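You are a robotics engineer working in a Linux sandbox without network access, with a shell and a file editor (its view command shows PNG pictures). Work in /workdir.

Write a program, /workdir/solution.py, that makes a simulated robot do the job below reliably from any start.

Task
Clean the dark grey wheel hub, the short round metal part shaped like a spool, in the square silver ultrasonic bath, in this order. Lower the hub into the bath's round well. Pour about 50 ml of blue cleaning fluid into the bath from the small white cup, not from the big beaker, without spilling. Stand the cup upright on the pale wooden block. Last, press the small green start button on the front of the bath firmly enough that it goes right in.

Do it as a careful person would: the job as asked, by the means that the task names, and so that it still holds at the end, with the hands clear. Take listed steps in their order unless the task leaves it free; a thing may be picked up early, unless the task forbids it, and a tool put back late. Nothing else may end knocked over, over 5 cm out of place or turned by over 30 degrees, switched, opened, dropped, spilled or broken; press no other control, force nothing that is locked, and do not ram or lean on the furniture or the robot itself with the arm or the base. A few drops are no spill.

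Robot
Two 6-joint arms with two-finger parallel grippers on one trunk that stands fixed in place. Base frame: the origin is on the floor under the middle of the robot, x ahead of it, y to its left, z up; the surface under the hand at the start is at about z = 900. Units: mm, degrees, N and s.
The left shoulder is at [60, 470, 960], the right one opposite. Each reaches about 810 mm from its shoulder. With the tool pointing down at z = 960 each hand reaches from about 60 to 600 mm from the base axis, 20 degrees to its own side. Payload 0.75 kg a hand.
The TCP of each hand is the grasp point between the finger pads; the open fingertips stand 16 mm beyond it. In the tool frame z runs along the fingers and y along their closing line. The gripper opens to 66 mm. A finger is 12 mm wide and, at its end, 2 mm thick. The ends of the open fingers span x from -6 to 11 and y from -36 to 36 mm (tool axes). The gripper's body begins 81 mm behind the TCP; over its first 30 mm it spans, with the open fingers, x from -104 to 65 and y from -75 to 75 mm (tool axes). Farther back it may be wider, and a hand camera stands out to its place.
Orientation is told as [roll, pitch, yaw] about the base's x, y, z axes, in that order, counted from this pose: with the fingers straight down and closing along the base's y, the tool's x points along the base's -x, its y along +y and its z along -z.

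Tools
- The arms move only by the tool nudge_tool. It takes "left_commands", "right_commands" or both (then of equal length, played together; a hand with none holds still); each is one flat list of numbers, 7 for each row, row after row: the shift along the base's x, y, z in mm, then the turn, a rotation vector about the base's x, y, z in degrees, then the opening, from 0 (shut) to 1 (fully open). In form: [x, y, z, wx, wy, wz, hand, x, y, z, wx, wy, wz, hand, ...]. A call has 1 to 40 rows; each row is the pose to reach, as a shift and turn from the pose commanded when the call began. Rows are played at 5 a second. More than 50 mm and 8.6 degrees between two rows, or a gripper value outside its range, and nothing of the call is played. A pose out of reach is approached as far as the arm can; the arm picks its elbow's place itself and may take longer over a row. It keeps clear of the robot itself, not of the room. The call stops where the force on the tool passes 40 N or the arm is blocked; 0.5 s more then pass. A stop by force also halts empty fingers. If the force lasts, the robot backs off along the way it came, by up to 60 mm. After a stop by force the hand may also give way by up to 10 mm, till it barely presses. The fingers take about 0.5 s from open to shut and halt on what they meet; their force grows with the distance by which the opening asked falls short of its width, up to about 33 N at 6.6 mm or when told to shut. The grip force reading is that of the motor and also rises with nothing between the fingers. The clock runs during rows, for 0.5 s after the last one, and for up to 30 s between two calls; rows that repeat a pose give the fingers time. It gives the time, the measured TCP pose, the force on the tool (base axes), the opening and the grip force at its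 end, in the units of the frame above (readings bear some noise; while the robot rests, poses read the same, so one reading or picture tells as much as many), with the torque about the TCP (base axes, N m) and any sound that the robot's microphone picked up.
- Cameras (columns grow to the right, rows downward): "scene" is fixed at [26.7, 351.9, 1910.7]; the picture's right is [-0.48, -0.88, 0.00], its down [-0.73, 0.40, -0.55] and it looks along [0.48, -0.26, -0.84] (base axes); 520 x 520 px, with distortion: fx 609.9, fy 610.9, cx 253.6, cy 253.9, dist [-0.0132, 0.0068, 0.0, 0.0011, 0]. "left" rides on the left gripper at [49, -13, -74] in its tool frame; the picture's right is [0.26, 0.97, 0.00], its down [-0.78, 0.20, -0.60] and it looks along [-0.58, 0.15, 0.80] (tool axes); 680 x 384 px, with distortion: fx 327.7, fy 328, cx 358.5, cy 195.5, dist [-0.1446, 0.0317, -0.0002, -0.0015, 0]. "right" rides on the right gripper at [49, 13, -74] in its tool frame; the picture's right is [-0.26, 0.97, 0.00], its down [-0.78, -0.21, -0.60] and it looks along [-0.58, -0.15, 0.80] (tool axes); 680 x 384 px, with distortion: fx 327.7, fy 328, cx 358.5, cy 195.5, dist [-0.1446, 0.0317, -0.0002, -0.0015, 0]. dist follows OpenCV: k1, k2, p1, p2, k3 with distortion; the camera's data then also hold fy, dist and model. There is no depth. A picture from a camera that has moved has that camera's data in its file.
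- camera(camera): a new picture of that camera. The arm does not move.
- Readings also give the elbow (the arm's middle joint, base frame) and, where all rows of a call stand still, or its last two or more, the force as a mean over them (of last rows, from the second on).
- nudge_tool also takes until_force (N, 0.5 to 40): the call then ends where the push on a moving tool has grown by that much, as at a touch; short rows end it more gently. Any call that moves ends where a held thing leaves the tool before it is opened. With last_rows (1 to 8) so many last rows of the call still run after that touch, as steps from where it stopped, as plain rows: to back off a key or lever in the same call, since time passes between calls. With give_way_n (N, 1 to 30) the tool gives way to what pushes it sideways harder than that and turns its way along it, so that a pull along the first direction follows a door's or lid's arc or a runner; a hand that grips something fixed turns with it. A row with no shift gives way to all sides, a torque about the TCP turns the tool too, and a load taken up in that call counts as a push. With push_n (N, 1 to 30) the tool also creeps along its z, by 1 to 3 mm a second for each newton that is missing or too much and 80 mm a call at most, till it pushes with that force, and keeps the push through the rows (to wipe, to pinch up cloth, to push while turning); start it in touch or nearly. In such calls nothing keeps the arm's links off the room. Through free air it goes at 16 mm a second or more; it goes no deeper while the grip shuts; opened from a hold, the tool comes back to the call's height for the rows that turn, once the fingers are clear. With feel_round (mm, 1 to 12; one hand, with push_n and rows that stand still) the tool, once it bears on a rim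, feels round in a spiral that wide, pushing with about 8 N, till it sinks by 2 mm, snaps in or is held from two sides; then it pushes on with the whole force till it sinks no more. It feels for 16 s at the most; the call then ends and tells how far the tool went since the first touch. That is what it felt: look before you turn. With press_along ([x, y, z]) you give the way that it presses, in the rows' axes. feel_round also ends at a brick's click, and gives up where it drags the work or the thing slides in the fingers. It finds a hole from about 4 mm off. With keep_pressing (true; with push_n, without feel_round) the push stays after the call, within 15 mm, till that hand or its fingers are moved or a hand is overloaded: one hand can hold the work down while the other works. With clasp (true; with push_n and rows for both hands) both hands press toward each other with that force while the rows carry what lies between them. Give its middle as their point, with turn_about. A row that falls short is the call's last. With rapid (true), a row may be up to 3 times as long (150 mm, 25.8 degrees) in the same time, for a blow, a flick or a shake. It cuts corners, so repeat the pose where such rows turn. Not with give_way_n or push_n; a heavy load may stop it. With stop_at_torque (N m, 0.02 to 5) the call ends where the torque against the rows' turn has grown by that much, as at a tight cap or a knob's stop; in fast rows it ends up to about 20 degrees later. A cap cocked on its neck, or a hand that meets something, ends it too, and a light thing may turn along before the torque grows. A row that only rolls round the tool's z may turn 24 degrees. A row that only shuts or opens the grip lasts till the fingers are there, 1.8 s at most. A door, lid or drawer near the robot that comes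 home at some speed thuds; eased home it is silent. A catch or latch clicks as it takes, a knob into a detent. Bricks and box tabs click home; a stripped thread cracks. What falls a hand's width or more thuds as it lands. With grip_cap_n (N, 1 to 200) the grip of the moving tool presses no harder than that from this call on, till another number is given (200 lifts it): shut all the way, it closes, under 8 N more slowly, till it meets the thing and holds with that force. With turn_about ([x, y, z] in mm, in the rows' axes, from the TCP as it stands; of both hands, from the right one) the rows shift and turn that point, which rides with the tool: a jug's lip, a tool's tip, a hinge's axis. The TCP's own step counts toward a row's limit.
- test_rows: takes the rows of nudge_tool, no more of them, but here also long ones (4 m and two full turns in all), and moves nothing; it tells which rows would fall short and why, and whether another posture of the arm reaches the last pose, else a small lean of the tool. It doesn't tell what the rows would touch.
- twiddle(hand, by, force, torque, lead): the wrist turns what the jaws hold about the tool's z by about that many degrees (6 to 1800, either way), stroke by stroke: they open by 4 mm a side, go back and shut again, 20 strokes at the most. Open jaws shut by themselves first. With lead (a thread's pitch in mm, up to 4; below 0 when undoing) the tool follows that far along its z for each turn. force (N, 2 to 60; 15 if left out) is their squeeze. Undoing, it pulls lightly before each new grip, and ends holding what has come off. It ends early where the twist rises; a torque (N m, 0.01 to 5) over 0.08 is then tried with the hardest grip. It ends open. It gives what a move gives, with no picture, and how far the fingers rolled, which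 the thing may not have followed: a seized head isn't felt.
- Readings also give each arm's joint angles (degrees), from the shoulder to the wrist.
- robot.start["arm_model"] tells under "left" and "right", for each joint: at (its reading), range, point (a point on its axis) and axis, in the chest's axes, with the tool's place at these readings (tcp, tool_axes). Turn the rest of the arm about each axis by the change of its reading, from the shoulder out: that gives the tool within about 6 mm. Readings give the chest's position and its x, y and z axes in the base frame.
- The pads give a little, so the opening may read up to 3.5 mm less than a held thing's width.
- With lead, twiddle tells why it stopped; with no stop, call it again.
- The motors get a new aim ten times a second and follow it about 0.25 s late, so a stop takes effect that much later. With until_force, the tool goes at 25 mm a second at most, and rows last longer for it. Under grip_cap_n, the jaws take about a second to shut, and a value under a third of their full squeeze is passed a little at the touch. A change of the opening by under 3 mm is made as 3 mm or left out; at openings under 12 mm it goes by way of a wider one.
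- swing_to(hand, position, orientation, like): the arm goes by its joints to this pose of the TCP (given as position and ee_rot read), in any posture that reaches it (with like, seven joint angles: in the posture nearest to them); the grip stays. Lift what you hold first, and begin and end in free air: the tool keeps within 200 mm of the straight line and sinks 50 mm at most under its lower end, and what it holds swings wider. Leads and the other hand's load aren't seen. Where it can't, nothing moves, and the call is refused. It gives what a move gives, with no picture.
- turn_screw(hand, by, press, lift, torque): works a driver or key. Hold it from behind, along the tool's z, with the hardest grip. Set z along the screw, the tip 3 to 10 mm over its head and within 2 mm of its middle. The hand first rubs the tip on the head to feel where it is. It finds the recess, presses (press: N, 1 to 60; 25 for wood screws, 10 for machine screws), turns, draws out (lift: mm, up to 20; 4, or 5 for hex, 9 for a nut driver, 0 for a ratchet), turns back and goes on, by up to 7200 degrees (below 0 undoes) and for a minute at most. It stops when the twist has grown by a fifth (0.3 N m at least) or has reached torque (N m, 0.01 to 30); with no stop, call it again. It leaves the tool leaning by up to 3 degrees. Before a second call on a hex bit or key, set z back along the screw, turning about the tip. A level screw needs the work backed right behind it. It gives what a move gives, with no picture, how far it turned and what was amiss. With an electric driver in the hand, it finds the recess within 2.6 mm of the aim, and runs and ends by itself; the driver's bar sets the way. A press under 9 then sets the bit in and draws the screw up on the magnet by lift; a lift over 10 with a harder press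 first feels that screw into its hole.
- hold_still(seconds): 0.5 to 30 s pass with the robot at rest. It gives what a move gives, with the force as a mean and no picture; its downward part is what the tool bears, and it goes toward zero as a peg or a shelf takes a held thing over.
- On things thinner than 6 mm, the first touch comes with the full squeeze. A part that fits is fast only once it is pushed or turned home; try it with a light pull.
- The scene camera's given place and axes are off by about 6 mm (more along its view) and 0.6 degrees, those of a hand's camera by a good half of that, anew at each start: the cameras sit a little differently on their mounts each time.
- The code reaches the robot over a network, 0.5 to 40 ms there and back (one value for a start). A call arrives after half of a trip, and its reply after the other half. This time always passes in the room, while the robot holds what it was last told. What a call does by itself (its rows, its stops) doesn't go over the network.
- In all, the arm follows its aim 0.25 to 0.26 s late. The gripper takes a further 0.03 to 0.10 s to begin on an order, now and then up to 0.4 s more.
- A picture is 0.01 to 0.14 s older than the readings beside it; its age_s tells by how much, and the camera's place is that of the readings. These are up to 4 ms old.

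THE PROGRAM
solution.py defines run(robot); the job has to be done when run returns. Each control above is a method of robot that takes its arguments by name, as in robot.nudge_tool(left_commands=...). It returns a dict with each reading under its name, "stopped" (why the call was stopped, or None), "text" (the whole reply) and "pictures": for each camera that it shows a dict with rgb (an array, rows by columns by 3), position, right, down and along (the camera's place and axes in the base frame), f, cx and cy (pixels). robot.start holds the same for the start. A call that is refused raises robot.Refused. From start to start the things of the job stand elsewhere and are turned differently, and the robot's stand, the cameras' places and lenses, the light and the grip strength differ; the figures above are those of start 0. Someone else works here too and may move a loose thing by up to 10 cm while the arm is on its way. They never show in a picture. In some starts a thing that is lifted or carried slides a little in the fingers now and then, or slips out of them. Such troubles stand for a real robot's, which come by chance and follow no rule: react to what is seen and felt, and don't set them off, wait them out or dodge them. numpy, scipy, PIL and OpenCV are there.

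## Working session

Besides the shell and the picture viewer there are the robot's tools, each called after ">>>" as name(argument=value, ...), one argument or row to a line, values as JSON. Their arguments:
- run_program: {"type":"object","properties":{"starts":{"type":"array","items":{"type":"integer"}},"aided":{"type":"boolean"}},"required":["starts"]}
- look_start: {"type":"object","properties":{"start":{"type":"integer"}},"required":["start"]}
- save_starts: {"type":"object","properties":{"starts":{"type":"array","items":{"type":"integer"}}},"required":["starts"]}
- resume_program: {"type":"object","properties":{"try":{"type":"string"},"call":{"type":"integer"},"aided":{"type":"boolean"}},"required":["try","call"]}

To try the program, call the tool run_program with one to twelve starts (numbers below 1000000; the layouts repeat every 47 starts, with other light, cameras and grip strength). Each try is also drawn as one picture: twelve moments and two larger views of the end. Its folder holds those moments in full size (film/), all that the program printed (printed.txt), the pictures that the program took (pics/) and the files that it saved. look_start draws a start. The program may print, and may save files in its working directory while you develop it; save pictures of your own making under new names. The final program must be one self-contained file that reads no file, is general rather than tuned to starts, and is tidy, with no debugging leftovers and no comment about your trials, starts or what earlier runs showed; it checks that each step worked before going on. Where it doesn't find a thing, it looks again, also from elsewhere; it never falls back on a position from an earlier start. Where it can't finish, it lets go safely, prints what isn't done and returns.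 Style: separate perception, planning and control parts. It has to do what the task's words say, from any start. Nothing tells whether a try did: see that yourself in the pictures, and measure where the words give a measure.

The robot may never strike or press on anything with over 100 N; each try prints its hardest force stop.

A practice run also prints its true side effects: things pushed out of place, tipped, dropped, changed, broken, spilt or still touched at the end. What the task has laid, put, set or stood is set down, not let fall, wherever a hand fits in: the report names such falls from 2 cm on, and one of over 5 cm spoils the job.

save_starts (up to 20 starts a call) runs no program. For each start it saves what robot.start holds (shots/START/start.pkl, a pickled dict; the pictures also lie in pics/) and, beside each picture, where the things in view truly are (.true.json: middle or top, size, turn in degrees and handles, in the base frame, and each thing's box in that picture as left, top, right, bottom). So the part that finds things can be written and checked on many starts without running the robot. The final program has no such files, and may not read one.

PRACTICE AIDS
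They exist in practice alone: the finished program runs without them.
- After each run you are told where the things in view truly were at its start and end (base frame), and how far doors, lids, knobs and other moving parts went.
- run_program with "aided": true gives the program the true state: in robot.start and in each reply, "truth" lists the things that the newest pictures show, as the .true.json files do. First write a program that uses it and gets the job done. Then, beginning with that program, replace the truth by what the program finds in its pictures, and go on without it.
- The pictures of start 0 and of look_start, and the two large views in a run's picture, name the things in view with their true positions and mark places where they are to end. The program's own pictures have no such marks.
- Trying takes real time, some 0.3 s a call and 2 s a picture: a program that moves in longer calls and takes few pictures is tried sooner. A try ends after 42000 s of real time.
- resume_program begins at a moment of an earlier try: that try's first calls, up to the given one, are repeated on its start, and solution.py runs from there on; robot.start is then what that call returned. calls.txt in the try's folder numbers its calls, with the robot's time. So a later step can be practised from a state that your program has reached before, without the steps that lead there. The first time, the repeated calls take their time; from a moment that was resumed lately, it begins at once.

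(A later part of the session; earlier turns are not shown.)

```bash
cd /workdir && cat src/e_job.py
```

```text
# ----------------------------------------------------------------------------
# Control: looking
# ----------------------------------------------------------------------------

LOOSE_AREA, BATH_AREA = ((170.0, -330.0), (660.0, 620.0)), ((450.0, -150.0), (830.0, 550.0))
WATCH_SPREAD = (50, 50, 3, 1, 1, 20)


def area_of(shape):
    return BATH_AREA if shape is BATH else LOOSE_AREA


class HandCamera:
    def __init__(self, robot, arm, things):
        self.robot, self.arm, self.things = robot, arm, things
        view = View(robot.start["pictures"][arm.side])
        self.mount = true_mount(view, arm.tool, arm.width) or arm.tool.inverse() @ view.pose

    def view(self):
        reply, tool = self.robot.camera(camera=self.arm.side), self.arm.tool
        view = View(reply["pictures"][self.arm.side])
        view.pose = tool @ self.mount
        hide_fingers(view, tool, self.arm.width)
        dev_pic(self.arm, self.arm.side, reply, view, "")  # DEV
        return view


class Eyes(HandCamera):
    """The working hand's camera; each look at a standing thing also corrects the arm's readings."""

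    def __init__(self, robot, arm, things):
        super().__init__(robot, arm, things)
        self.offsets = {}

    def look(self, shape, view=None, around=130.0, height=BENCH_Z):
        """Finds a standing thing near where it was last seen; tells whether it is there."""
        view, believed = view or self.view(), self.things[shape].upright(shape.pivot)
        sighting = locate(view, shape, believed.shifted(UP * (height - believed.at[2])), around, HAND_SPREAD)
        dev_fit(shape, sighting)  # DEV
        if sighting.support < SEEN or sighting.in_view < 0.25:
            return False
        if shape is CUP:
            pose, fluid = filled_cup(view, sighting.pose, held=False)
            sighting = replace(sighting, pose=pose)
            if fluid: print("  fluid", round(fluid.volume, 1), round(fluid.tilt, 1), round(fluid.misfit, 3))  # DEV
        calibration, seen = self.arm.calibration, self.arm.tool.inverse() @ sighting.pose
        noise = np.hypot([0.6, 0.6, 1.0 + length(seen.at) / 60], sighting.doubt[[4, 3, 2]])
        calibration.learn(self.arm.q, seen, height, noise)
        pose = self.arm.tool @ seen
        self.things[shape] = pose.upright(shape.pivot) if pose.lean > 2.0 else pose
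        self.offsets[shape] = calibration.offsets
        print("     offsets", calibration.offsets.round(1), "now", pose.at.round(1), round(pose.lean, 1), "doubt", sighting.doubt.round(1))  # DEV
        return True

    def recall(self, shape):
        """Goes back to the corrections that held where this thing was last looked at."""
        self.arm.calibration.offsets = self.offsets[shape]

    def held(self, shape, grip, view):
        """The tool in the frame of the thing that it holds; the former grip if the picture is unclear."""
        sighting = locate_held(view, shape, self.arm.tool, grip)
        dev_fit(shape, sighting, "held")  # DEV
        return sighting.pose.inverse() @ self.arm.tool if sighting.support > SEEN else grip


class Watch(HandCamera):
    """The idle hand's camera, which stands still and tells whether things have been moved."""

    def __init__(self, robot, arm, things):
        super().__init__(robot, arm, things)
        self.noted = {}

    def park(self):
        """Turns the camera to the bath and the block, and the bench round them."""
        kinematics, offsets = self.arm.kinematics, np.arange(-90, 91, 30)
        groups = [self.things[shape].place(lattice(offsets, offsets, heights))
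                  for shape, heights in ((BATH, (40, 140)), (BLOCK, (20, 100))) if shape in self.things]
        self.arm.swing(kinematics.inverse(plan_watch(kinematics, self.view(), self.mount, groups)))
        self.noted = {}

    def note(self, shape):
        """Keeps where this camera is as judged by a thing that the working hand has just looked at."""
        view, believed = self.view(), self.things[shape].upright(shape.pivot)
        yaws = [bearing_of(believed.axes[:, 0]) + turned for turned in (-5, 0, 5)]
        sighting = locate(view, shape, believed, 70.0, (50, 50, 20, 3, 3, 6), yaws)
        dev_fit(shape, sighting, "note")  # DEV
        self.noted.pop(shape, None)
        if sighting.support > SEEN:
            self.noted[shape] = believed @ sighting.pose.inverse() @ view.pose, sighting.support

    def view_by(self, shape, hidden):
        view = self.view()
        view.pose = self.noted[shape][0]
        for points in hidden:
            view.hide(points)
        dev_pose(view)  # DEV
        return view

    def moved(self, shape, hidden):
        """Tells whether a noted thing now stands elsewhere, and takes up its new place."""
        if shape not in self.noted:
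            return False
        view, believed, support = self.view_by(shape, hidden), self.things[shape].upright(shape.pivot), self.noted[shape][1]
        sighting = refine(view, shape, believed, WATCH_SPREAD, 4)
        dev_fit(shape, sighting, "check")  # DEV
        if sighting.support < 0.85 * support:
            found = search(view, shape, believed.at[:2] - 120, believed.at[:2] + 120, [BENCH_Z], WATCH_SPREAD)
            dev_fit(shape, found, "search")  # DEV
            if found.support > max(sighting.support + 0.1, SEEN) and found.in_view > 0.3:
                sighting = found
        if sighting.support < SEEN or length((sighting.pose.at - believed.at)[:2]) < 6:
            return False
        self.things[shape] = standing(*sighting.pose.at[:2], believed.at[2], bearing_of(sighting.pose.axes[:, 0]))
        return True

    def sees_cup_on_block(self):
        if BLOCK not in self.noted:
            return False
        sighting = refine(self.view_by(BLOCK, []), CUP, self.things[CUP].upright(), (15, 15, 3, 2, 2, 1), 8)
        dev_fit(CUP, sighting, "stands")  # DEV
        return sighting.support > SEEN and on_block(self.things[BLOCK], sighting.pose)


def on_block(block, cup):
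    x, y, z = block.upright(BLOCK.pivot).local(cup.at)
    return cup.lean < 8 and abs(z - BLOCK_HEIGHT) < 12 and np.all(np.abs([x, y]) < BLOCK_HALF - 12)


# ----------------------------------------------------------------------------
# Control: the steps of the job
# ----------------------------------------------------------------------------

DOSE, DOSE_SHORTFALL = 50.0, 12.0
POUR_LAG = 5.5  # ml that a brisk pour leaves in the cup beyond what it keeps at rest
POUR_RATE, POUR_MARGIN = 35.0, 16.0
BRISK = 3.0
HUB_FORCE, CUP_FORCE = 200.0, 15.0
FIRM_PINCH, LEAST_PINCH = 7.8, 6.0  # mm of the bearing between the fingers
DOWNWARD_VIEWS, ROLLED_VIEWS = (5, 15, -5, 25, 35), (45, 55, 65, 75, 35)


def required(plan, what):
    if plan is None:
        raise Setback("there is no way to " + what)
    return plan


class Job:
    def __init__(self, robot):
        self.robot, self.things = robot, {}
        self.arm = Arm(robot, "left")
        self.kinematics = self.arm.kinematics
        self.eyes, self.watch = Eyes(robot, self.arm, self.things), Watch(robot, Arm(robot, "right"), self.things)
        self.side = 1  # to which side of the arm's plane the hand swings when it holds the cup
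        self.held = self.grip = self.taken_at = None
        self.full = self.volume = self.ending = None

    # Finding things

    def survey(self, shapes):
        """Finds things roughly with the scene camera, with the arm out of its sight lines."""
        aside = self.kinematics.swung(self.arm.home, 45.0)
        if self.things:
            self.arm.travel(aside, HUB_TRAVEL_Z)
        else:
            self.arm.swing(self.kinematics.inverse(aside))
        reply = self.robot.camera(camera="scene")
        view = View(reply["pictures"]["scene"])
        dev_pic(self.arm, "scene", reply, view, "")  # DEV
        for shape in shapes:
            sighting = search(view, shape, *area_of(shape), [BENCH_Z], SCENE_SPREAD)
            dev_fit(shape, sighting)  # DEV
            self.things.pop(shape, None)
            if sighting.support > SEEN - 0.05:
                self.things[shape] = sighting.pose

    def sweep(self, shape):
        """Seeks a thing all over the bench with the hand's camera."""
        (low, high), sightings = np.array(area_of(shape)), []
        for share in (0.75, 0.5, 0.25):
            point = np.array([(low[0] + high[0]) / 2, low[1] + share * (high[1] - low[1]), BENCH_Z])
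            pose = plan_view(self.kinematics, self.eyes.mount, self.things, point, 380, DOWNWARD_VIEWS)
            if pose:
                self.arm.travel(pose, HUB_TRAVEL_Z)
                sightings.append(search(self.eyes.view(), shape, np.maximum(point[:2] - 260, low),
                                        np.minimum(point[:2] + 260, high), BENCH_Z + np.array([0, -18, 18]), HAND_SPREAD))
                dev_fit(shape, sightings[-1], "sweep")  # DEV
        if sightings and best_seen(sightings).support > SEEN:
            self.things[shape] = best_seen(sightings).pose

    def visit(self, shape, distance, side=0, height=BENCH_Z):
        """Looks at a thing from close by; tells whether it is there."""
        point, mount = self.things[shape].place(shape.pivot * 0.7), self.eyes.mount
        pose = (side and plan_view(self.kinematics, mount, self.things, point, distance, ROLLED_VIEWS, side)
                or plan_view(self.kinematics, mount, self.things, point, distance, DOWNWARD_VIEWS))
        if pose:
            self.arm.travel(pose, TRAVEL_Z)
        return bool(pose) and self.eyes.look(shape, height=height)

    def find(self, shape, distance, side=0):
        """Visits a thing; if it is not where it was, seeks it from above and then all over the bench."""
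        for seek in (None, lambda: self.survey([shape]), lambda: self.sweep(shape)):
            if seek:
                seek()
            if shape in self.things and self.visit(shape, distance, side):
                return
        raise Setback("the %s is nowhere to be seen" % shape.name)

    def confirm(self, shape):
        """Looks at the thing that the hand is closing in on; it must not have gone from its place."""
        former = self.things[shape]
        if not self.eyes.look(shape, around=20.0) or length((self.things[shape].at - former.at)[:2]) > 12:
            raise Setback("the %s is no longer where it was" % shape.name)

    def in_the_way(self):
        """What the working hand and its load hide from the watching camera."""
        tool = self.arm.tool
        return [hand_points(tool, self.arm.width), (tool @ self.grip.inverse()).place(CUP_BODY if self.held is CUP else HUB_BODY)]

    # Taking and letting go

    def take(self, shape, force, width):
        """Shuts the fingers on a thing and lifts it."""
        arm = self.arm
        arm.grip(force)
        print("width", arm.width, arm.reply["left_grasp_force"])  # DEV
        if abs(arm.width - width) > 5:
            raise Setback("the fingers have missed the " + shape.name)
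        self.held, self.taken_at = shape, arm.tool
        self.grip = self.things.pop(shape).inverse() @ arm.tool
        arm.move(arm.tool.shifted(30 * UP), pace=0.6)
        self.check_grip()

    def check_grip(self):
        if self.arm.width < 20:
            raise Setback("the %s has slipped out" % self.held.name)
        view = self.eyes.view()
        self.grip = self.eyes.held(self.held, self.grip, view)
        print("     grip", self.grip.at.round(1), "tilt %.1f" % (180 - self.grip.lean), "width", self.arm.width, "t", self.arm.reply["t"], "pinch", pinched_height(self.grip))  # DEV
        return view

    def release(self, opening):
        """The motion that lets go of the thing where it stands."""
        self.things[self.held], self.held = self.arm.tool @ self.grip.inverse(), None
        return Motion(self.arm).relax().fingers(opening, 1)

    def let_go(self):
        """Sets down what the hand still holds where it was taken from, and draws the hand back."""
        arm = self.arm
        if self.held and arm.width > 20:
            self.eyes.recall(self.held)
            arm.travel(self.taken_at.shifted(25 * UP), HUB_TRAVEL_Z, within=3.0)
            arm.lower(self.taken_at, (5, 11, 17))
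            arm.perform(self.release(FULL_OPENING), free=False)
        self.held = None
        motion = Motion(arm).fingers(FULL_OPENING, 1)
        arm.perform(motion.through(withdrawn(self.kinematics, arm.tool)) if arm.tool.at[2] < TRAVEL_Z else motion)

    # The steps

    def look_round(self):
        self.survey([BATH, HUB, CUP, BLOCK, BEAKER])
        self.find(BATH, 400)
        self.watch.park()

    def take_hub(self, tilt):
        arm, things = self.arm, self.things
        self.find(HUB, 220)
        grip = hub_grip(required(plan_hub_grip(self.kinematics, things, tilt), "reach the hub"), tilt)
        arm.move(backed(on(things[HUB], grip), 45, 15), within=3.0)
        self.confirm(HUB)
        arm.opening = HUB_OPENING
        arm.move(backed(on(things[HUB], grip), 0, 15), within=1.5)
        self.confirm(HUB)
        for _ in range(5):
            arm.move(backed(on(things[HUB], grip), 0, 7), within=1.3)
            arm.move(backed(on(things[HUB], grip), 0, -2.5), free=False)
            self.confirm(HUB)
            print("  off", (about_z(-bearing_of(grip.axes[:, 2])) @ (arm.tool.at - on(things[HUB], grip).at)).round(1), "pinch", pinched_height(things[HUB].inverse() @ arm.tool))  # DEV
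            if pinched_height(things[HUB].inverse() @ arm.tool) > FIRM_PINCH:
                break
        self.take(HUB, HUB_FORCE, 2 * BEARING_RADIUS - 1)
        if pinched_height(self.grip) < LEAST_PINCH:
            raise Setback("the hub sits badly in the fingers")

    def way_into_well(self, grip):
        return required(plan_well(self.kinematics, self.things[BATH], grip, self.side)[1], "reach into the well")

    def lower_hub(self):
        arm, things = self.arm, self.things
        if CUP in things:
            self.side = (plan_cup_grip(self.kinematics, things) or (0, 1))[1]
        tilt = required(plan_hub_tilt(self.kinematics, things[BATH], self.side), "reach into the well")
        over = self.way_into_well(hub_grip(0, tilt))[0]
        arm.travel(over.shifted(25 * UP - 110 * self.kinematics.outward(over.at)), HUB_TRAVEL_Z)
        if not self.eyes.look(BATH):
            self.find(BATH, 400)
        self.watch.note(BATH)
        self.take_hub(tilt)
        self.eyes.recall(BATH)
        for _ in range(3):
            arm.travel(self.way_into_well(self.grip)[0], HUB_TRAVEL_Z, pace=1.6)
            self.check_grip()
            if not self.watch.moved(BATH, self.in_the_way()):
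                break
        way = self.way_into_well(self.grip)
        arm.move(*way[:-1], pace=0.8, slack=20.0)
        borne = arm.lower(way[-1], (5, 11, 17))
        print("borne", borne, (arm.tool.at - way[-1].at).round(1))  # DEV
        self.check_grip()
        arm.perform(self.release(HUB_OPENING + 4), free=False)
        arm.move(*way[-2::-1], pace=0.8, slack=20.0)
        arm.opening = FULL_OPENING
        if not any(self.visit(HUB, distance, side, BENCH_Z + WELL_FLOOR_Z) for distance, side in ((240, self.side), (260, 0))):
            raise Setback("the hub is not to be seen in the well")

    def take_cup(self):
        arm, things = self.arm, self.things
        self.find(BLOCK, 220, self.side)
        self.watch.note(BLOCK)
        self.find(BATH, 260, self.side)
        self.watch.note(BATH)
        self.find(CUP, 200, self.side)
        heading, self.side = required(plan_cup_grip(self.kinematics, things, (self.side, -self.side)), "reach the cup")
        grip = cup_grip(heading)
        required(plan_ending(self.kinematics, things, grip, self.side), "reach the block and the button")
        arm.travel(backed(on(things[CUP], grip), 20, 70), TRAVEL_Z, within=3.0)
        self.confirm(CUP)
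        for back in (65, 30, 0):
            arm.move(backed(on(things[CUP], grip), back), within=1.2, pace=0.5)
            self.confirm(CUP)
            print("  off", (backed(on(things[CUP], grip), back).local(arm.tool.at)).round(1))  # DEV
        self.take(CUP, CUP_FORCE, 2 * CUP_FOOT_RADIUS + 2)

    def gauge(self):
        """Measures the fluid in the held cup; gives the cup's pose as the fluid's level shows it."""
        view = self.check_grip()
        cup, fluid = filled_cup(view, self.arm.tool @ self.grip.inverse(), held=True)
        self.grip, self.volume = cup.inverse() @ self.arm.tool, required(fluid, "see the fluid").volume
        print("  fluid", round(fluid.volume, 1), "tilt", round(fluid.tilt, 1), "cup lean", round(cup.lean, 1), round(fluid.misfit, 3), dev_true("cup", "tilt"))  # DEV
        return Pose(cup.at, cup.axes @ turn_between(cup.axes[2], fluid.up).T)

    def aim_pour(self, dose):
        """Brings the cup over the well and tips it till the fluid nears its lip; gives the pour."""
        arm, kinematics = self.arm, self.kinematics
        self.eyes.recall(BATH)
        for _ in range(3):
            first, last = tilt_keeping(self.volume), tilt_keeping(self.volume - dose - POUR_LAG)
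            tilts = [first - POUR_MARGIN, first - 3, (first + last) / 2, last + 1]
            pour = required(plan_pour(kinematics, self.things, self.grip, self.side, tilts), "pour into the well")
            arm.travel(before_pour(kinematics, pour), TRAVEL_Z, pace=0.9)
            self.gauge()
            slid = length(self.grip.at - pour.grip.at) + abs(self.grip.lean - pour.grip.lean)
            if not self.watch.moved(BATH, self.in_the_way()) and slid < 5:
                break
        self.plan_ending()
        arm.move(replace(pour, grip=self.grip).tool(tilt_keeping(self.volume) - POUR_MARGIN), within=3.0, pace=0.5, slack=35.0)
        cup = self.gauge()
        return Pour(arm.tool, cup.inverse() @ arm.tool, self.side)

    def plan_ending(self):
        """Plans beforehand what follows the pour, so that the filled bath is started without delay."""
        self.watch.moved(BLOCK, self.in_the_way())
        self.ending = required(plan_ending(self.kinematics, self.things, self.grip, self.side), "reach the block and the button")

    def stand_poses(self):
        return stand_poses(self.kinematics, self.grip, self.ending.spot, self.ending.heading)

    def pour(self):
        arm, kinematics = self.arm, self.kinematics
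        self.take_cup()
        self.gauge()
        dev_checkpoint(self, "pour")  # DEV
        for _ in range(3):
            pour = self.aim_pour(DOSE - (self.full - self.volume if self.full else 0.0))
            self.full = self.full or self.volume
            last = tilt_keeping(self.full - DOSE - POUR_LAG)
            over = required(self.stand_poses(), "reach the block")[0]
            say("POUR t", arm.reply["t"], "V %.1f last %.1f" % (self.volume, last))  # DEV
            last = dev_last(tilt_keeping(self.volume) - POUR_MARGIN, last)  # DEV
            way = route(kinematics, arm.tool, over, TRAVEL_Z)
            motion = Motion(arm).relax().roll(pour.tool(last), POUR_RATE).hold(3).through(way[0], pace=BRISK, slack=TRAVEL_SLACK)
            self.eyes.recall(BLOCK)
            if not arm.perform(motion.through(*way[1:], pace=BRISK, slack=TRAVEL_SLACK)):
                arm.travel(over, TRAVEL_Z)
            self.gauge()
            say("LEFT %.1f poured %.1f" % (self.volume, self.full - self.volume), "t", arm.reply["t"])  # DEV
            if DEV_DRY: return  # DEV
            if self.full - self.volume > DOSE - DOSE_SHORTFALL or self.volume < 5:
                return
        raise Setback("too little has been poured")

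    def stand_cup(self):
        arm, kinematics = self.arm, self.kinematics
        poses = self.held and self.stand_poses()
        if not self.held:
            self.take_cup()
        for _ in range(3):
            if not self.watch.moved(BLOCK, self.in_the_way()) and poses:
                break
            self.plan_ending()
            self.eyes.recall(BLOCK)
            poses = self.stand_poses()
            arm.travel(poses[0], TRAVEL_Z)
            self.check_grip()
        borne = arm.lower(poses[1], (6, 13, 20), pace=1.0)
        print("borne", borne, (arm.tool.at - poses[1].at).round(1), arm.reply["t"])  # DEV
        if not borne:
            raise Setback("the block does not bear the cup")
        clear = withdrawn(self.kinematics, arm.tool)
        motion = self.release(FULL_OPENING).through(clear, pace=1.5, slack=30.0)
        self.eyes.recall(BATH)
        ready = before_button(self.things[BATH].upright(), self.ending.press)
        if not arm.perform(motion.through(*route(kinematics, motion.tool, ready, TRAVEL_Z - 30), pace=BRISK, slack=TRAVEL_SLACK)):
            arm.move(clear)
        if not self.watch.sees_cup_on_block() and not (self.visit(CUP, 220, 0, BENCH_Z + BLOCK_HEIGHT)
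                                                       and on_block(self.things[BLOCK], self.things[CUP])):
            raise Setback("the cup is not seen standing on the block")

    def press_button(self):
        arm, things, axes = self.arm, self.things, self.ending.press
        for _ in range(3):
            ready = before_button(things[BATH].upright(), axes)
            if length(arm.tool.at - ready.at) > 25:
                arm.travel(ready, TRAVEL_Z)
            if not self.eyes.look(BATH, around=20.0):
                self.find(BATH, 400)
                axes = required(plan_press(self.kinematics, things)[1], "reach the button")
            elif length(arm.tool.at - before_button(things[BATH], axes).at) < 30:
                break
        else:
            raise Setback("the button is not to be seen")
        bath, arm.sounds = things[BATH], []
        motion = Motion(arm).fingers(0.0).through(press_pose(bath, axes, -14.0), pace=1.0)
        for depth in (7.0, 11.0, 15.0, 19.0):
            arm.perform(motion.through(press_pose(bath, axes, depth), pace=0.6), free=False, grip_cap_n=200.0)
            say("PRESS", depth, bath.local(arm.tool.at).round(1) - bath.local(press_pose(bath, axes).at).round(1), arm.sounds, arm.reply["left_force"], "t", arm.reply["t"])  # DEV
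            motion = Motion(arm)
            if any("click" in sound for sound in arm.sounds):
                break
        arm.perform(motion.through(press_pose(bath, axes, depth + 2.5)).through(before_button(bath, axes), pace=1.5))
        if not any("click" in sound for sound in arm.sounds):
            raise Setback("the button has not clicked")

    def attempt(self, step, tries):
        """Tries a step till it works; after a setback the hand lets go and draws back."""
        for _ in range(tries):
            try:
                step()
                return True
            except Setback as setback:
                print("Setback:", setback)
                say("SETBACK", self.arm.reply["t"], setback)  # DEV
                try:
                    self.let_go()
                except Setback as second:
                    print("Setback:", second)
                    say("SETBACK2", self.arm.reply["t"], second)  # DEV
        return False


def run(robot):
    job = Job(robot)
    steps = [("find the bath", job.look_round, 2), ("lower the hub into the well", job.lower_hub, 5),
             ("pour the fluid", job.pour, 4), ("stand the cup on the block", job.stand_cup, 2),
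             ("press the start button", job.press_button, 3)]
    for done, (_, step, tries) in enumerate(steps):
        if not job.attempt(step, tries):
            print("Not done:", "; ".join(name for name, _, _ in steps[done:]))
            say("NOT DONE", steps[done][0])  # DEV
            return
    print("The hub is in the bath, the fluid poured, the cup on the block and the bath started.")
    say("DONE t", job.arm.reply["t"])  # DEV
```

```bash
cd /workdir && cat src/c_plan.py
```

```text
# ----------------------------------------------------------------------------
# Planning: the arm's kinematics
# ----------------------------------------------------------------------------

JOINTS = [0, 1, 3, 4, 5, 6]  # the six of the seven told joints that move
LEAST_BEND, EASY_BEND = 7.0, 50.0  # of the elbow
TRAVEL_SLACK = 100.0


def aim(heading, tilt, rolled=False):
    """Tool axes that point outward by tilt from straight down; rolled puts the camera on top."""
    return about_z(heading) @ about_y(-tilt) @ TOOL_DOWN @ about_z(180.0 * rolled)


def resampled(path, marks, wanted):
    return np.stack([np.interp(wanted, marks, angles) for angles in np.transpose(path)], 1)


class Kinematics:
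    """A waist, two links in a vertical plane and a three-axis wrist that stays bent one way."""

    def __init__(self, start, side):
        model = start["arm_model"][side]
        shoulder, elbow, wrist = (np.array(model["point"][k], float) for k in (1, 3, 5))
        self.shoulder = np.array(start["chest position"], float) + shoulder
        self.upper, self.fore = length(elbow - shoulder), length(wrist - elbow)
        self.hand = length(np.array(model["tcp"]) - wrist)
        sense = float(np.sign(model["axis"][0][2]))
        self.senses = np.array([sense, 1, 1, sense, 1, sense])
        outward = (elbow - shoulder) @ about_z(sense * model["at"][0])[:, 0]
        self.crank = math.degrees(math.atan2(outward, elbow[2] - shoulder[2])) - model["at"][1]
        self.limits = np.array(model["range"], float)[JOINTS]
        self.limits[2, 0], self.limits[4, 0] = self.crank, 0.0

    def read(self, angles):
        return np.array(angles, float)[JOINTS] * self.senses

    def elbow(self, q):
        return self.shoulder + (about_z(q[0]) @ about_y(q[1] + self.crank))[:, 2] * self.upper

    def forward(self, q):
        forearm = about_z(q[0]) @ about_y(q[1] + q[2])
        axes = forearm @ about_z(q[3]) @ about_y(q[4]) @ about_z(q[5])
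        return Pose(self.elbow(q) + forearm[:, 2] * self.fore + axes[:, 2] * self.hand, axes)

    def inverse(self, pose):
        """The joint angles for a tool pose; a pose too far off gives the stretched arm."""
        wrist = pose.at - pose.axes[:, 2] * self.hand - self.shoulder
        cosine = (wrist @ wrist - self.upper ** 2 - self.fore ** 2) / (2 * self.upper * self.fore)
        bend = max(math.acos(np.clip(cosine, -1, 1)), math.radians(LEAST_BEND))
        rise = (math.atan2(length(wrist[:2]), wrist[2])
                - math.atan2(self.fore * math.sin(bend), self.upper + self.fore * math.cos(bend)))
        return self.pointing([bearing_of(wrist), math.degrees(rise) - self.crank, math.degrees(bend) + self.crank], pose.axes)

    def pointing(self, q, axes):
        """The joint angles that keep waist, shoulder and elbow of q and give the tool these axes."""
        rest = (about_z(q[0]) @ about_y(q[1] + q[2])).T @ axes
        return np.r_[q[:3], bearing_of(rest[:, 2]), math.degrees(math.acos(np.clip(rest[2, 2], -1, 1))),
                     bearing_of([-rest[2, 0], rest[2, 1]])]

    def bend(self, pose):
        return self.inverse(pose)[2] - self.crank

    def spare(self, pose):
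        """By how many degrees the joints stay off their ends, the stretched arm and the straight wrist."""
        q = self.inverse(pose)
        return float(min((q - self.limits[:, 0] - [6, 4, 11, 7, 14, 7]).min(), (self.limits[:, 1] - 7 - q).min()))

    def heading(self, point):
        return bearing_of(point - self.shoulder)

    def distance(self, point):
        return length((point - self.shoulder)[:2])

    def outward(self, point):
        return about_z(self.heading(point))[:, 0]

    def swung(self, pose, angle):
        return standing(*self.shoulder, angle) @ pose.shifted(-self.shoulder)

    def way(self, q, end):
        """Joint angles along an even way round the shoulder, from q to a tool pose."""
        start, last = self.forward(q), self.inverse(end)
        shares = np.linspace(0, 1, 3 + int(np.abs(last - q).max() / 2))[1:]
        swing, roll = self.heading(end.at) - self.heading(start.at), last[5] - q[5]
        end = self.swung(Pose(end.at, end.axes @ about_z(-roll)), -swing)
        six = np.r_[end.at - start.at, turn_vector(end.axes @ start.axes.T)]
        way = np.array([self.inverse(self.swung(start.nudged(share * six, np.zeros(3)), share * swing)) for share in shares])
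        way[:, 5] = q[5] + (way[:, 5] - q[5] + 180) % 360 - 180 + shares * roll
        return list(way)

    def arches(self, path, slack):
        """Legs that keep above a path, by at most slack mm, with shoulder and elbow rising and then sinking together."""
        shares = np.linspace(0, 1, 7)
        for apex in (0.0, 1.0, 0.5) if slack < TRAVEL_SLACK else (0.5, 0.0, 1.0):
            even = resampled(path, np.linspace(0, 1, len(path)), np.r_[apex * shares, apex + (1 - apex) * shares[1:]])
            top, halves = even[:, 1:3].min(0), (even[:7, 1:3], even[:5:-1, 1:3])
            rising, sinking = (np.minimum(np.minimum.accumulate(half), half[0] + shares[:, None] * (top - half[0])) for half in halves)
            arch = np.vstack([rising, sinking[-2::-1]])
            if (np.radians(even[:, 1:3] - arch) @ [self.upper + self.fore, self.fore]).max() <= slack:
                arch = np.array([self.pointing(np.r_[q[0], angles], self.forward(q).axes) for q, angles in zip(even, arch)])
                arch[:, 5] = even[:, 5] + (arch[:, 5] - even[:, 5] + 180) % 360 - 180
                return [arch[:7], arch[6:]]
        even = resampled(path, np.linspace(0, 1, len(path)), np.linspace(0, 1, 13))
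        return self.arches(even[:7], slack) + self.arches(even[6:], slack)

    def legs(self, path, slack, least_bend):
        """Splits a path so that near full reach shoulder and elbow never turn against each other.

        If they do, their friction reads as a force large enough to stop the arm.
        """
        steps, legs, end = np.diff(path, axis=0), [path[:1]], 0
        for stretched, run in itertools.groupby(np.minimum(path[1:, 2], path[:-1, 2]) < least_bend + self.crank):
            start, end = end, end + len(list(run))
            opposed = start + np.flatnonzero(stretched * steps[start:end, 1] * steps[start:end, 2] < 0)
            parts = [path[start:end + 1]]
            if len(opposed):
                parts = self.arches(path[opposed[0]:opposed[-1] + 2], slack)
                parts[0] = np.vstack([path[start:opposed[0]], parts[0]])
                parts[-1] = np.vstack([parts[-1], path[opposed[-1] + 2:end + 1]])
            legs[-1:] = [np.vstack([legs[-1], parts[0][1:]]), *parts[1:]]
        return [leg for leg in legs if np.ptp(leg, axis=0).max() > 0.15] or [path]

    def pitched(self, pose, pivot, angle):
        return pose.nudged(np.r_[0, 0, 0, np.cross(self.outward(pivot), UP) * angle], pose.local(pivot))

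    def leaned(self, pose, pivot, most):
        """The pose, pitched up about a point by the least angle that brings it in reach; None if none does."""
        tipped = (self.pitched(pose, pivot, angle) for angle in range(most + 1))
        return next((pose for pose in tipped if self.spare(pose) > 0), None)

    def raised(self, pose, pivot, rise):
        """The pose with a point of it so much higher; near full reach it pitches up, so that the elbow keeps its bend."""
        bend, pose, angle = min(self.bend(pose), EASY_BEND), pose.shifted(rise * UP), 0.0
        for step in 20.0 / 2 ** np.arange(10) if self.bend(pose) < bend else ():
            angle += step * (self.bend(self.pitched(pose, pivot + rise * UP, angle + step)) < bend)
        return self.pitched(pose, pivot + rise * UP, angle)


class Calibration:
    """How far the joints truly stand from their readings, learnt from what is seen to be level."""
    DOUBT = np.array([0.2, 0.7, 1.0, 2.0, 2.5, 2.5])

    def __init__(self, kinematics):
        self.kinematics, self.offsets, self.covariance = kinematics, np.zeros(6), np.diag(self.DOUBT ** 2)
        self.last = np.zeros(6)

    def learn(self, q, seen, height, noise):
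        """A Kalman step for a level thing at a known height; seen is its pose in the tool's frame."""
        def faults(offsets):
            pose = self.kinematics.forward(q + offsets) @ seen
            return np.r_[np.degrees(pose.axes[:2, 2]), pose.at[2] - height]

        self.covariance += np.diag(self.DOUBT ** 2) * 0.2 * min(np.abs(q - self.last).sum() / 150, 1.0)
        slopes = np.stack([(faults(self.offsets + 0.1 * step) - faults(self.offsets)) / 0.1 for step in np.eye(6)], 1)
        fault, expected = faults(self.offsets), slopes @ self.covariance @ slopes.T + np.diag(noise) ** 2
        surprise = fault @ np.linalg.solve(expected, fault)
        gain = self.covariance @ slopes.T @ np.linalg.inv(expected) * min(1.0, 12.0 / max(surprise, 1e-6))
        self.offsets = self.offsets - gain @ fault
        self.covariance -= gain @ slopes @ self.covariance
        self.last = q


# ----------------------------------------------------------------------------
# Planning: clearance
# ----------------------------------------------------------------------------

def lattice(xs, ys, zs):
    return np.array([(x, y, z) for x in xs for y in ys for z in zs], float)


HAND_BODY = np.vstack([
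    lattice((-32, 26), np.linspace(-75, 75, 7), (-78, -120)),  # the fingers' rail
    lattice((-26, 26), (-35, 0, 35), (-150, -185, -220)),  # the wrist
    lattice((50,), (-22, 0, 22), (-62, -82)), lattice((66,), (-22, 0, 22), (-71,)),  # the camera
    [(x, y, z) for x, z in ((-107, -113), (-98, -87), (-80, -78), (-72, -130)) for y in (-22, 22)]])  # the bracket
HUB_BODY = np.vstack([ring(HUB_RADIUS, z, 0, 16)[:, :3] for z in (0.0, 42.0)])
CUP_BODY = np.vstack([ring(CUP_FOOT_RADIUS, 0.0, 0, 16)[:, :3], ring(CUP_RIM_RADIUS, CUP_HEIGHT, 0, 16)[:, :3]])


def hand_points(tool, opening):
    blade = np.vstack([FINGER_BLADE, (FINGER_BLADE[[0, 1]] + FINGER_BLADE[[6, 5]]) / 2, FINGER_ROOT])
    return tool.place(np.vstack([HAND_BODY, finger_points(blade, 1, opening), finger_points(blade, -1, opening)]))


def arm_points(kinematics, tool, opening):
    wrist, elbow = tool.at - tool.axes[:, 2] * kinematics.hand, kinematics.elbow(kinematics.inverse(tool))
    forearm = wrist + np.linspace(0, 0.7, 5)[:, None] * (elbow - wrist) - 35 * UP
    sideways = 30 * np.cross(kinematics.outward(wrist), UP)
    return np.vstack([hand_points(tool, opening), forearm + sideways, forearm - sideways])


def gaps(shape, pose, points):
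    """How far each point is from a standing thing; below zero inside it."""
    local = pose.upright().local(points)
    radius, above = np.linalg.norm(local[:, :2], axis=1), local[:, 2] - shape.height
    if shape in (BLOCK, BATH):
        beyond = np.abs(local[:, :2]) - (BLOCK_HALF if shape is BLOCK else (-PANEL_X, BATH_HALF))
        beside = np.linalg.norm(np.maximum(beyond, 0), axis=1) + np.minimum(beyond.max(1), 0)
        if shape is BATH:
            beside = np.maximum(beside, WELL_RADIUS - 3 - radius)
    else:
        beside = radius - (BEAKER_RIM_RADIUS if shape is BEAKER else CUP_RIM_RADIUS)
    return np.hypot(np.maximum(beside, 0), np.maximum(above, 0)) + np.minimum(np.maximum(beside, above), 0)


def clearance(points, things, skip=()):
    return min([gaps(shape, pose, points).min() for shape, pose in things.items() if shape not in skip] + [100.0])


def merit(kinematics, poses, opening, things, skip=()):
    """How good a row of tool poses is: by its clearance, then by its joints' room; None if out of reach."""
    spare = min(kinematics.spare(pose) for pose in poses)
    if spare <= -1:
        return None
    room = clearance(np.vstack([arm_points(kinematics, pose, opening) for pose in poses]), things, skip)
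    bend = min(kinematics.bend(pose) for pose in poses)
    return min(room, 15.0) + 0.2 * min(room, 40.0) + 0.3 * min(spare, 12.0) + 0.1 * min(bend, EASY_BEND)


def best_of(options):
    """The plan with the highest merit among (merit, plan) pairs; None if there is none."""
    options = [option for option in options if option[0] is not None]
    return max(options, key=lambda option: option[0])[1] if options else None


# ----------------------------------------------------------------------------
# Planning: hand poses for the steps
# ----------------------------------------------------------------------------

HUB_OPENING, CUP_GRIP_TILT, PRESS_TILT = 40.0, 45.0, 56.0
TRAVEL_Z, HUB_TRAVEL_Z, CROSSING_REACH, HUB_OFF_MIDDLE = 1105.0, 1135.0, 620.0, 37.0
ROLLED_SWINGS = (20, 12, 28, 36, 45, 55)  # heading against the arm's plane; without it the last joint is at its end


def hub_grip(heading, tilt):
    """The tool in the hub's frame: the fingertips' low corners beside the bearing, on the shoulder."""
    axes = aim(heading, tilt)
    return Pose(about_z(heading) @ [-1.5, 0, HUB_SHOULDER_Z] - axes @ [FINGER_TIP_X[1], 0, FINGER_TIP_Z], axes)


def pinched_height(grip):
    """How many mm of the hub's bearing lie between the fingers' faces."""
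    heights = np.linspace(HUB_SHOULDER_Z, HUB_TOP_Z, 41)
    x, _, z = grip.local(np.outer(heights, UP)).T
    behind = FINGER_TIP_Z - z
    between = (behind > 0) & (x > FINGER_TIP_X[0] - 0.34 * behind) & (x < FINGER_TIP_X[1] + 0.25 * behind)
    return float(between.mean() * np.ptp(heights))


def cup_grip(heading):
    """The tool in the cup's frame: the fingers round its narrow foot, the camera over its mouth."""
    axes = aim(heading, CUP_GRIP_TILT, rolled=True)
    return Pose(about_z(heading) @ [2.0, 0, 13.0] - axes @ [FINGER_TIP_X[0], 0, FINGER_TIP_Z], axes)


def on(thing, grip):
    """A grip that is given along the base's axes, set on a thing as it was seen."""
    return Pose(thing.at, turn_between(UP, thing.axes[:, 2])) @ grip


def backed(pose, back, up=0.0):
    return pose.shifted(-back * pose.axes[:, 2] + up * UP)


def withdrawn(kinematics, tool):
    """Back and up from what the open fingers stand round; the hand pitches down so that the elbow keeps its bend."""
    ahead, wrist = unit(tool.axes[:, 2] * [1, 1, 0]), -kinematics.hand * UP
    reach = tool.place(wrist) - kinematics.shoulder
    back = np.clip(80 * reach[2] / max(reach @ ahead, 150.0), 0, 50) + 5
    return tool.nudged(np.r_[80 * UP - back * ahead, 15 * np.cross(UP, ahead)], wrist)


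def route(kinematics, start, end, height):
    """Tool poses from one place to another that pass at this height, and short of the bench's back."""
    if length((end.at - start.at)[:2]) < 30 and abs(kinematics.inverse(end)[5] - kinematics.inverse(start)[5]) < 45:
        return [end]
    crossing = abs(kinematics.heading(end.at) - kinematics.heading(start.at)) > 12

    def raised(pose, least_bend):
        pose = pose.shifted(UP * max(height - pose.at[2], 0.0))
        for _ in range(30):
            if kinematics.bend(pose) < least_bend or crossing and kinematics.distance(pose.at) > CROSSING_REACH:
                pose = pose.shifted(-8 * kinematics.outward(pose.at))
        return pose

    bends = [min(kinematics.bend(pose), EASY_BEND) - 1 for pose in (start, end)]
    return [raised(start, bends[0]), raised(end, bends[1]), end]


def plan_view(kinematics, mount, things, point, distance, tilts, side=0):
    """A clear pose from which the hand's camera sees a point over the fingertips; rolled if a side is given."""
    options = []
    for rank, tilt in enumerate(tilts):
        for farther in (0, 40, -40, 80, -80):
            for swing in (20, 30, 45) if side else (0,):
                axes = aim(kinematics.heading(point) + side * swing, tilt, rolled=side != 0)
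                pose = Pose(point - axes @ mount.place(np.array([0, -0.15, 1]) * (distance + farther)), axes)
                if clearance(hand_points(pose, FULL_OPENING), things) > 30 and pose.at[2] > BENCH_Z + 60:
                    value = merit(kinematics, [pose], FULL_OPENING, things)
                    options.append((value and value - rank - 0.05 * abs(farther) - 0.02 * swing, pose))
    return best_of(options)


def plan_hub_grip(kinematics, things, tilt):
    hub, options = things[HUB].upright(), []
    for swing in range(-45, 46, 15):
        heading = kinematics.heading(hub.at) + swing
        grip = on(hub, hub_grip(heading, tilt))
        value = merit(kinematics, [grip, backed(grip, 50, 10)], FULL_OPENING, things, [HUB])
        options.append((value and value - 0.05 * abs(swing), heading))
    return best_of(options)


def plan_cup_grip(kinematics, things, sides=(1, -1)):
    """The heading of the grip and to which side of the arm's plane it swings."""
    cup, options = things[CUP].upright(), []
    for side in sides:
        for rank, swing in enumerate(ROLLED_SWINGS):
            heading = kinematics.heading(cup.at) + side * swing
            grip = on(cup, cup_grip(heading))
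            value = merit(kinematics, [grip, backed(grip, 60), backed(grip, 0, 75)], FULL_OPENING, things, [CUP])
            options.append((value and value - 0.3 * rank - (side != sides[0]), (heading, side)))
    return best_of(options)


def turned_to(tool, heading):
    """A tool pose in a round thing's frame, turned about that thing's axis to this heading."""
    return standing(0, 0, 0, heading - bearing_of(tool.axes[:, 2])) @ tool


def plan_well(kinematics, bath, grip, side):
    """The merit and the tool poses of the best way down into the well, to its side away from the pour."""
    bath, options = bath.upright(), []
    for aside in (85, 70, 55, 40, 25):
        for swing in (0, -12, 12):
            spot = bath.at - HUB_OFF_MIDDLE * about_z(kinematics.heading(bath.at) + side * aside)[:, 0]
            tool = turned_to(grip, kinematics.heading(spot) + swing)
            pivot = spot + (WELL_FLOOR_Z + 25) * UP
            down = kinematics.leaned(tool.shifted(spot + WELL_FLOOR_Z * UP), pivot, 10)
            if down:
                lean = (down @ grip.inverse()).lean
                down = down.shifted(UP * HUB_RADIUS * math.sin(math.radians(lean)))
                way = [kinematics.raised(down, pivot, rise) for rise in (98, 70, 45, 20)] + [down]
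                room = min(gaps(BATH, bath, hand_points(pose, HUB_OPENING)).min() for pose in way)
                value = min(room, 18.0) - 0.7 * lean - 0.03 * abs(swing) + 0.15 * aside
                if min(kinematics.spare(pose) for pose in way) > -2:
                    options.append((value, (value, way)))
    return best_of(options) or (None, None)


def plan_hub_tilt(kinematics, bath, side):
    """How far the hand has to tilt on the hub so that it reaches into the well."""
    return best_of([(plan_well(kinematics, bath, hub_grip(0, tilt), side)[0], tilt) for tilt in (25, 30, 35, 40)])


@dataclass(frozen=True, eq=False)
class Pour:
    """Tips the held cup, sideways and forward, by rolling the last joint alone."""
    level: Pose  # the tool before it rolls
    grip: Pose
    side: int

    def rolled(self, roll):
        return Pose(self.level.at, self.level.axes @ about_z(-self.side * roll))

    def tool(self, tilt):
        rolls = np.arange(0.0, 171.0, 5.0)
        leans = np.maximum.accumulate([(self.rolled(roll) @ self.grip.inverse()).lean for roll in rolls])
        return self.rolled(np.interp(tilt, leans, rolls))

    def shifted(self, shift):
        return replace(self, level=self.level.shifted(shift))


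def stream(cup):
    """Where the fluid may fall from a tilted cup: off its foot, off its lip and thrown past the lip."""
    way = unit(cup.axes[:, 2] * [1, 1, 0])
    down = unit(cup.axes[:, 2] * cup.axes[2, 2] - UP)
    lip = cup.place(UP * CUP_HEIGHT) + CUP_RIM_RADIUS * down
    return np.array([cup.at + CUP_FOOT_RADIUS * down, lip, lip + 25 * way])[:, :2]


def plan_pour(kinematics, things, grip, side, tilts):
    """The lowest pour over these tilts whose stream stays well inside the rim and misses the hub."""
    bath, hub, options = things[BATH].upright(), things[HUB].upright(), []
    for swing, pitch in lattice((0, -10, -20), (40, 45, 50, 55, 60), (0,))[:, :2]:
        heading = kinematics.heading(bath.at) + side * swing
        middle = Pour(Pose(bath.at + (BATH_HEIGHT + 24) * UP, aim(heading, pitch, rolled=True)), grip, side)
        tools = [middle.tool(tilt) for tilt in tilts]
        cups = [tool @ grip.inverse() for tool in tools]
        if cups[-1].lean < tilts[-1] - 1:
            continue
        hand = np.vstack([hand_points(tool, 2 * CUP_FOOT_RADIUS) for tool in tools])
        body, falls = np.vstack([cup.place(CUP_BODY) for cup in cups]), np.array([stream(cup) for cup in cups[1:]])
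        for shift in lattice(range(-48, 49, 8), range(-56, 57, 8), (0,)) @ about_z(heading).T:
            inside = WELL_RADIUS - np.linalg.norm(falls + (shift - bath.at)[:2], axis=2).max()
            if inside < 15:
                continue
            off_hub = np.linalg.norm(falls[:, 1:] + (shift - hub.at)[:2], axis=2).min() - HUB_RADIUS
            for rise in range(0, 60, 4):
                moved = shift + rise * UP
                if min(gaps(BATH, bath, hand + moved).min() - 4, gaps(BATH, bath, body + moved).min(),
                       (body + moved)[:, 2].min() - hub.at[2] - HUB_TOP_Z) > 11:
                    break
            spare = min(kinematics.spare(tool.shifted(moved)) for tool in tools)
            if spare > 0:
                value = min(inside, 35) + 0.7 * min(off_hub, 25) - 0.3 * rise - 0.2 * pitch + 0.2 * min(spare, 15)
                options.append((value, middle.shifted(moved)))
    return best_of(options)


def before_pour(kinematics, pour):
    """The tool with the cup upright over the well."""
    at = pour.level.at - 30 * kinematics.outward(pour.level.at)
    at[2] = max(at[2] + 12, TRAVEL_Z - 10)
    pose = Pose(at, turned_to(pour.grip, kinematics.heading(at) + ROLLED_SWINGS[0] * pour.side).axes)
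    return kinematics.leaned(pose, at, 20) or pose


def stand_poses(kinematics, grip, spot, heading):
    """The tool with the held cup over a spot and with the cup on it; None if that is out of reach."""
    down = kinematics.leaned(turned_to(grip, heading).shifted(spot), spot, 7)
    if not down:
        return None
    down = down.shifted(UP * CUP_FOOT_RADIUS * math.sin(math.radians((down @ grip.inverse()).lean)))
    return kinematics.raised(down, spot, 40), down


def plan_stand(kinematics, things, grip, side, spot):
    """The merit and the hand's heading for standing the cup on a spot."""
    options = []
    for rank, swing in enumerate(ROLLED_SWINGS):
        heading = kinematics.heading(spot) + side * swing
        poses = stand_poses(kinematics, grip, spot, heading)
        value = poses and merit(kinematics, [*poses, withdrawn(kinematics, poses[1])], FULL_OPENING, things, [CUP])
        if value is not None:
            options.append((value - 1.5 * (poses[1] @ grip.inverse()).lean - 0.3 * rank, heading))
    return max(options, default=(None, None))


def press_pose(bath, axes, depth=0.0):
    """The tool with the shut fingertips' foremost corner on the middle of the button, or so much deeper."""
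    return Pose(bath.place(BUTTON + [depth, 0, 0]) - axes @ [FINGER_TIP_X[0], 0, FINGER_TIP_Z], axes)


def before_button(bath, axes):
    return press_pose(bath, axes, -45.0).shifted(30 * UP)


def plan_press(kinematics, things):
    """The merit and the tool's axes for pressing the button."""
    bath, options = things[BATH].upright(), []
    for tilt, swing in itertools.product((56, 50), (0, -12, 12, -22, 22, -30, 30, -36, 36, -44, 44)):
        axes = aim(bearing_of(bath.axes[:, 0]) + swing, tilt)
        pressing, way = press_pose(bath, axes), [before_button(bath, axes).shifted(up * UP) for up in (0, 35, 70)]
        values = [merit(kinematics, way, FULL_OPENING, things), merit(kinematics, [pressing], 0.0, things, [BATH])]
        if None not in values and gaps(BATH, bath, pressing.place(HAND_BODY)).min() > 9:
            options.append((min(values) - 0.15 * abs(swing) + 0.3 * (tilt - 56), swing, axes))
    return max(options, key=lambda option: option[0], default=(None, None, None))[::2]


@dataclass(frozen=True, eq=False)
class Ending:
    """Where on the block the cup is stood, in which heading of the hand, and the tool's axes at the button."""
    spot: np.ndarray
    heading: float
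    press: np.ndarray


def plan_ending(kinematics, things, grip, side):
    """Picks among the spots that bear the cup's whole foot one that leaves room to press the button."""
    block, options = things[BLOCK].upright(BLOCK.pivot), []
    for x, y in ((0, 0), (-17, 0), (17, 0), (0, -8), (0, 8), (-32, -7), (-32, 7), (32, -7), (32, 7)):
        spot = block.place([x, y, BLOCK_HEIGHT])
        standing_value, heading = plan_stand(kinematics, things, grip, side, spot)
        if heading is not None:
            pressing_value, press = plan_press(kinematics, {**things, CUP: standing(*spot)})
            if press is not None:
                options.append((standing_value + pressing_value - 0.15 * abs(x) - 0.4 * abs(y), Ending(spot, heading, press)))
    return best_of(options)


def plan_watch(kinematics, view, mount, points):
    """A pose for the idle hand, out of the working arm's way, in which its camera sees most of these groups of points."""
    options = []
    for place, heading, pitch in itertools.product(([230, 40, 270], [330, 20, 300]), range(50, 101, 5), range(110, 141, 5)):
        along = about_z(heading) @ about_y(pitch) @ UP
        right = unit(np.cross(UP, along))
        view.pose = Pose(kinematics.shoulder + place, np.c_[right, np.cross(along, right), along])
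        tool = view.pose @ mount.inverse()
        shares = [view.shows(view.project(group)).mean() for group in points]
        options.append((min(shares) + sum(shares) if kinematics.spare(tool) > 0 else None, tool))
    return best_of(options)
```

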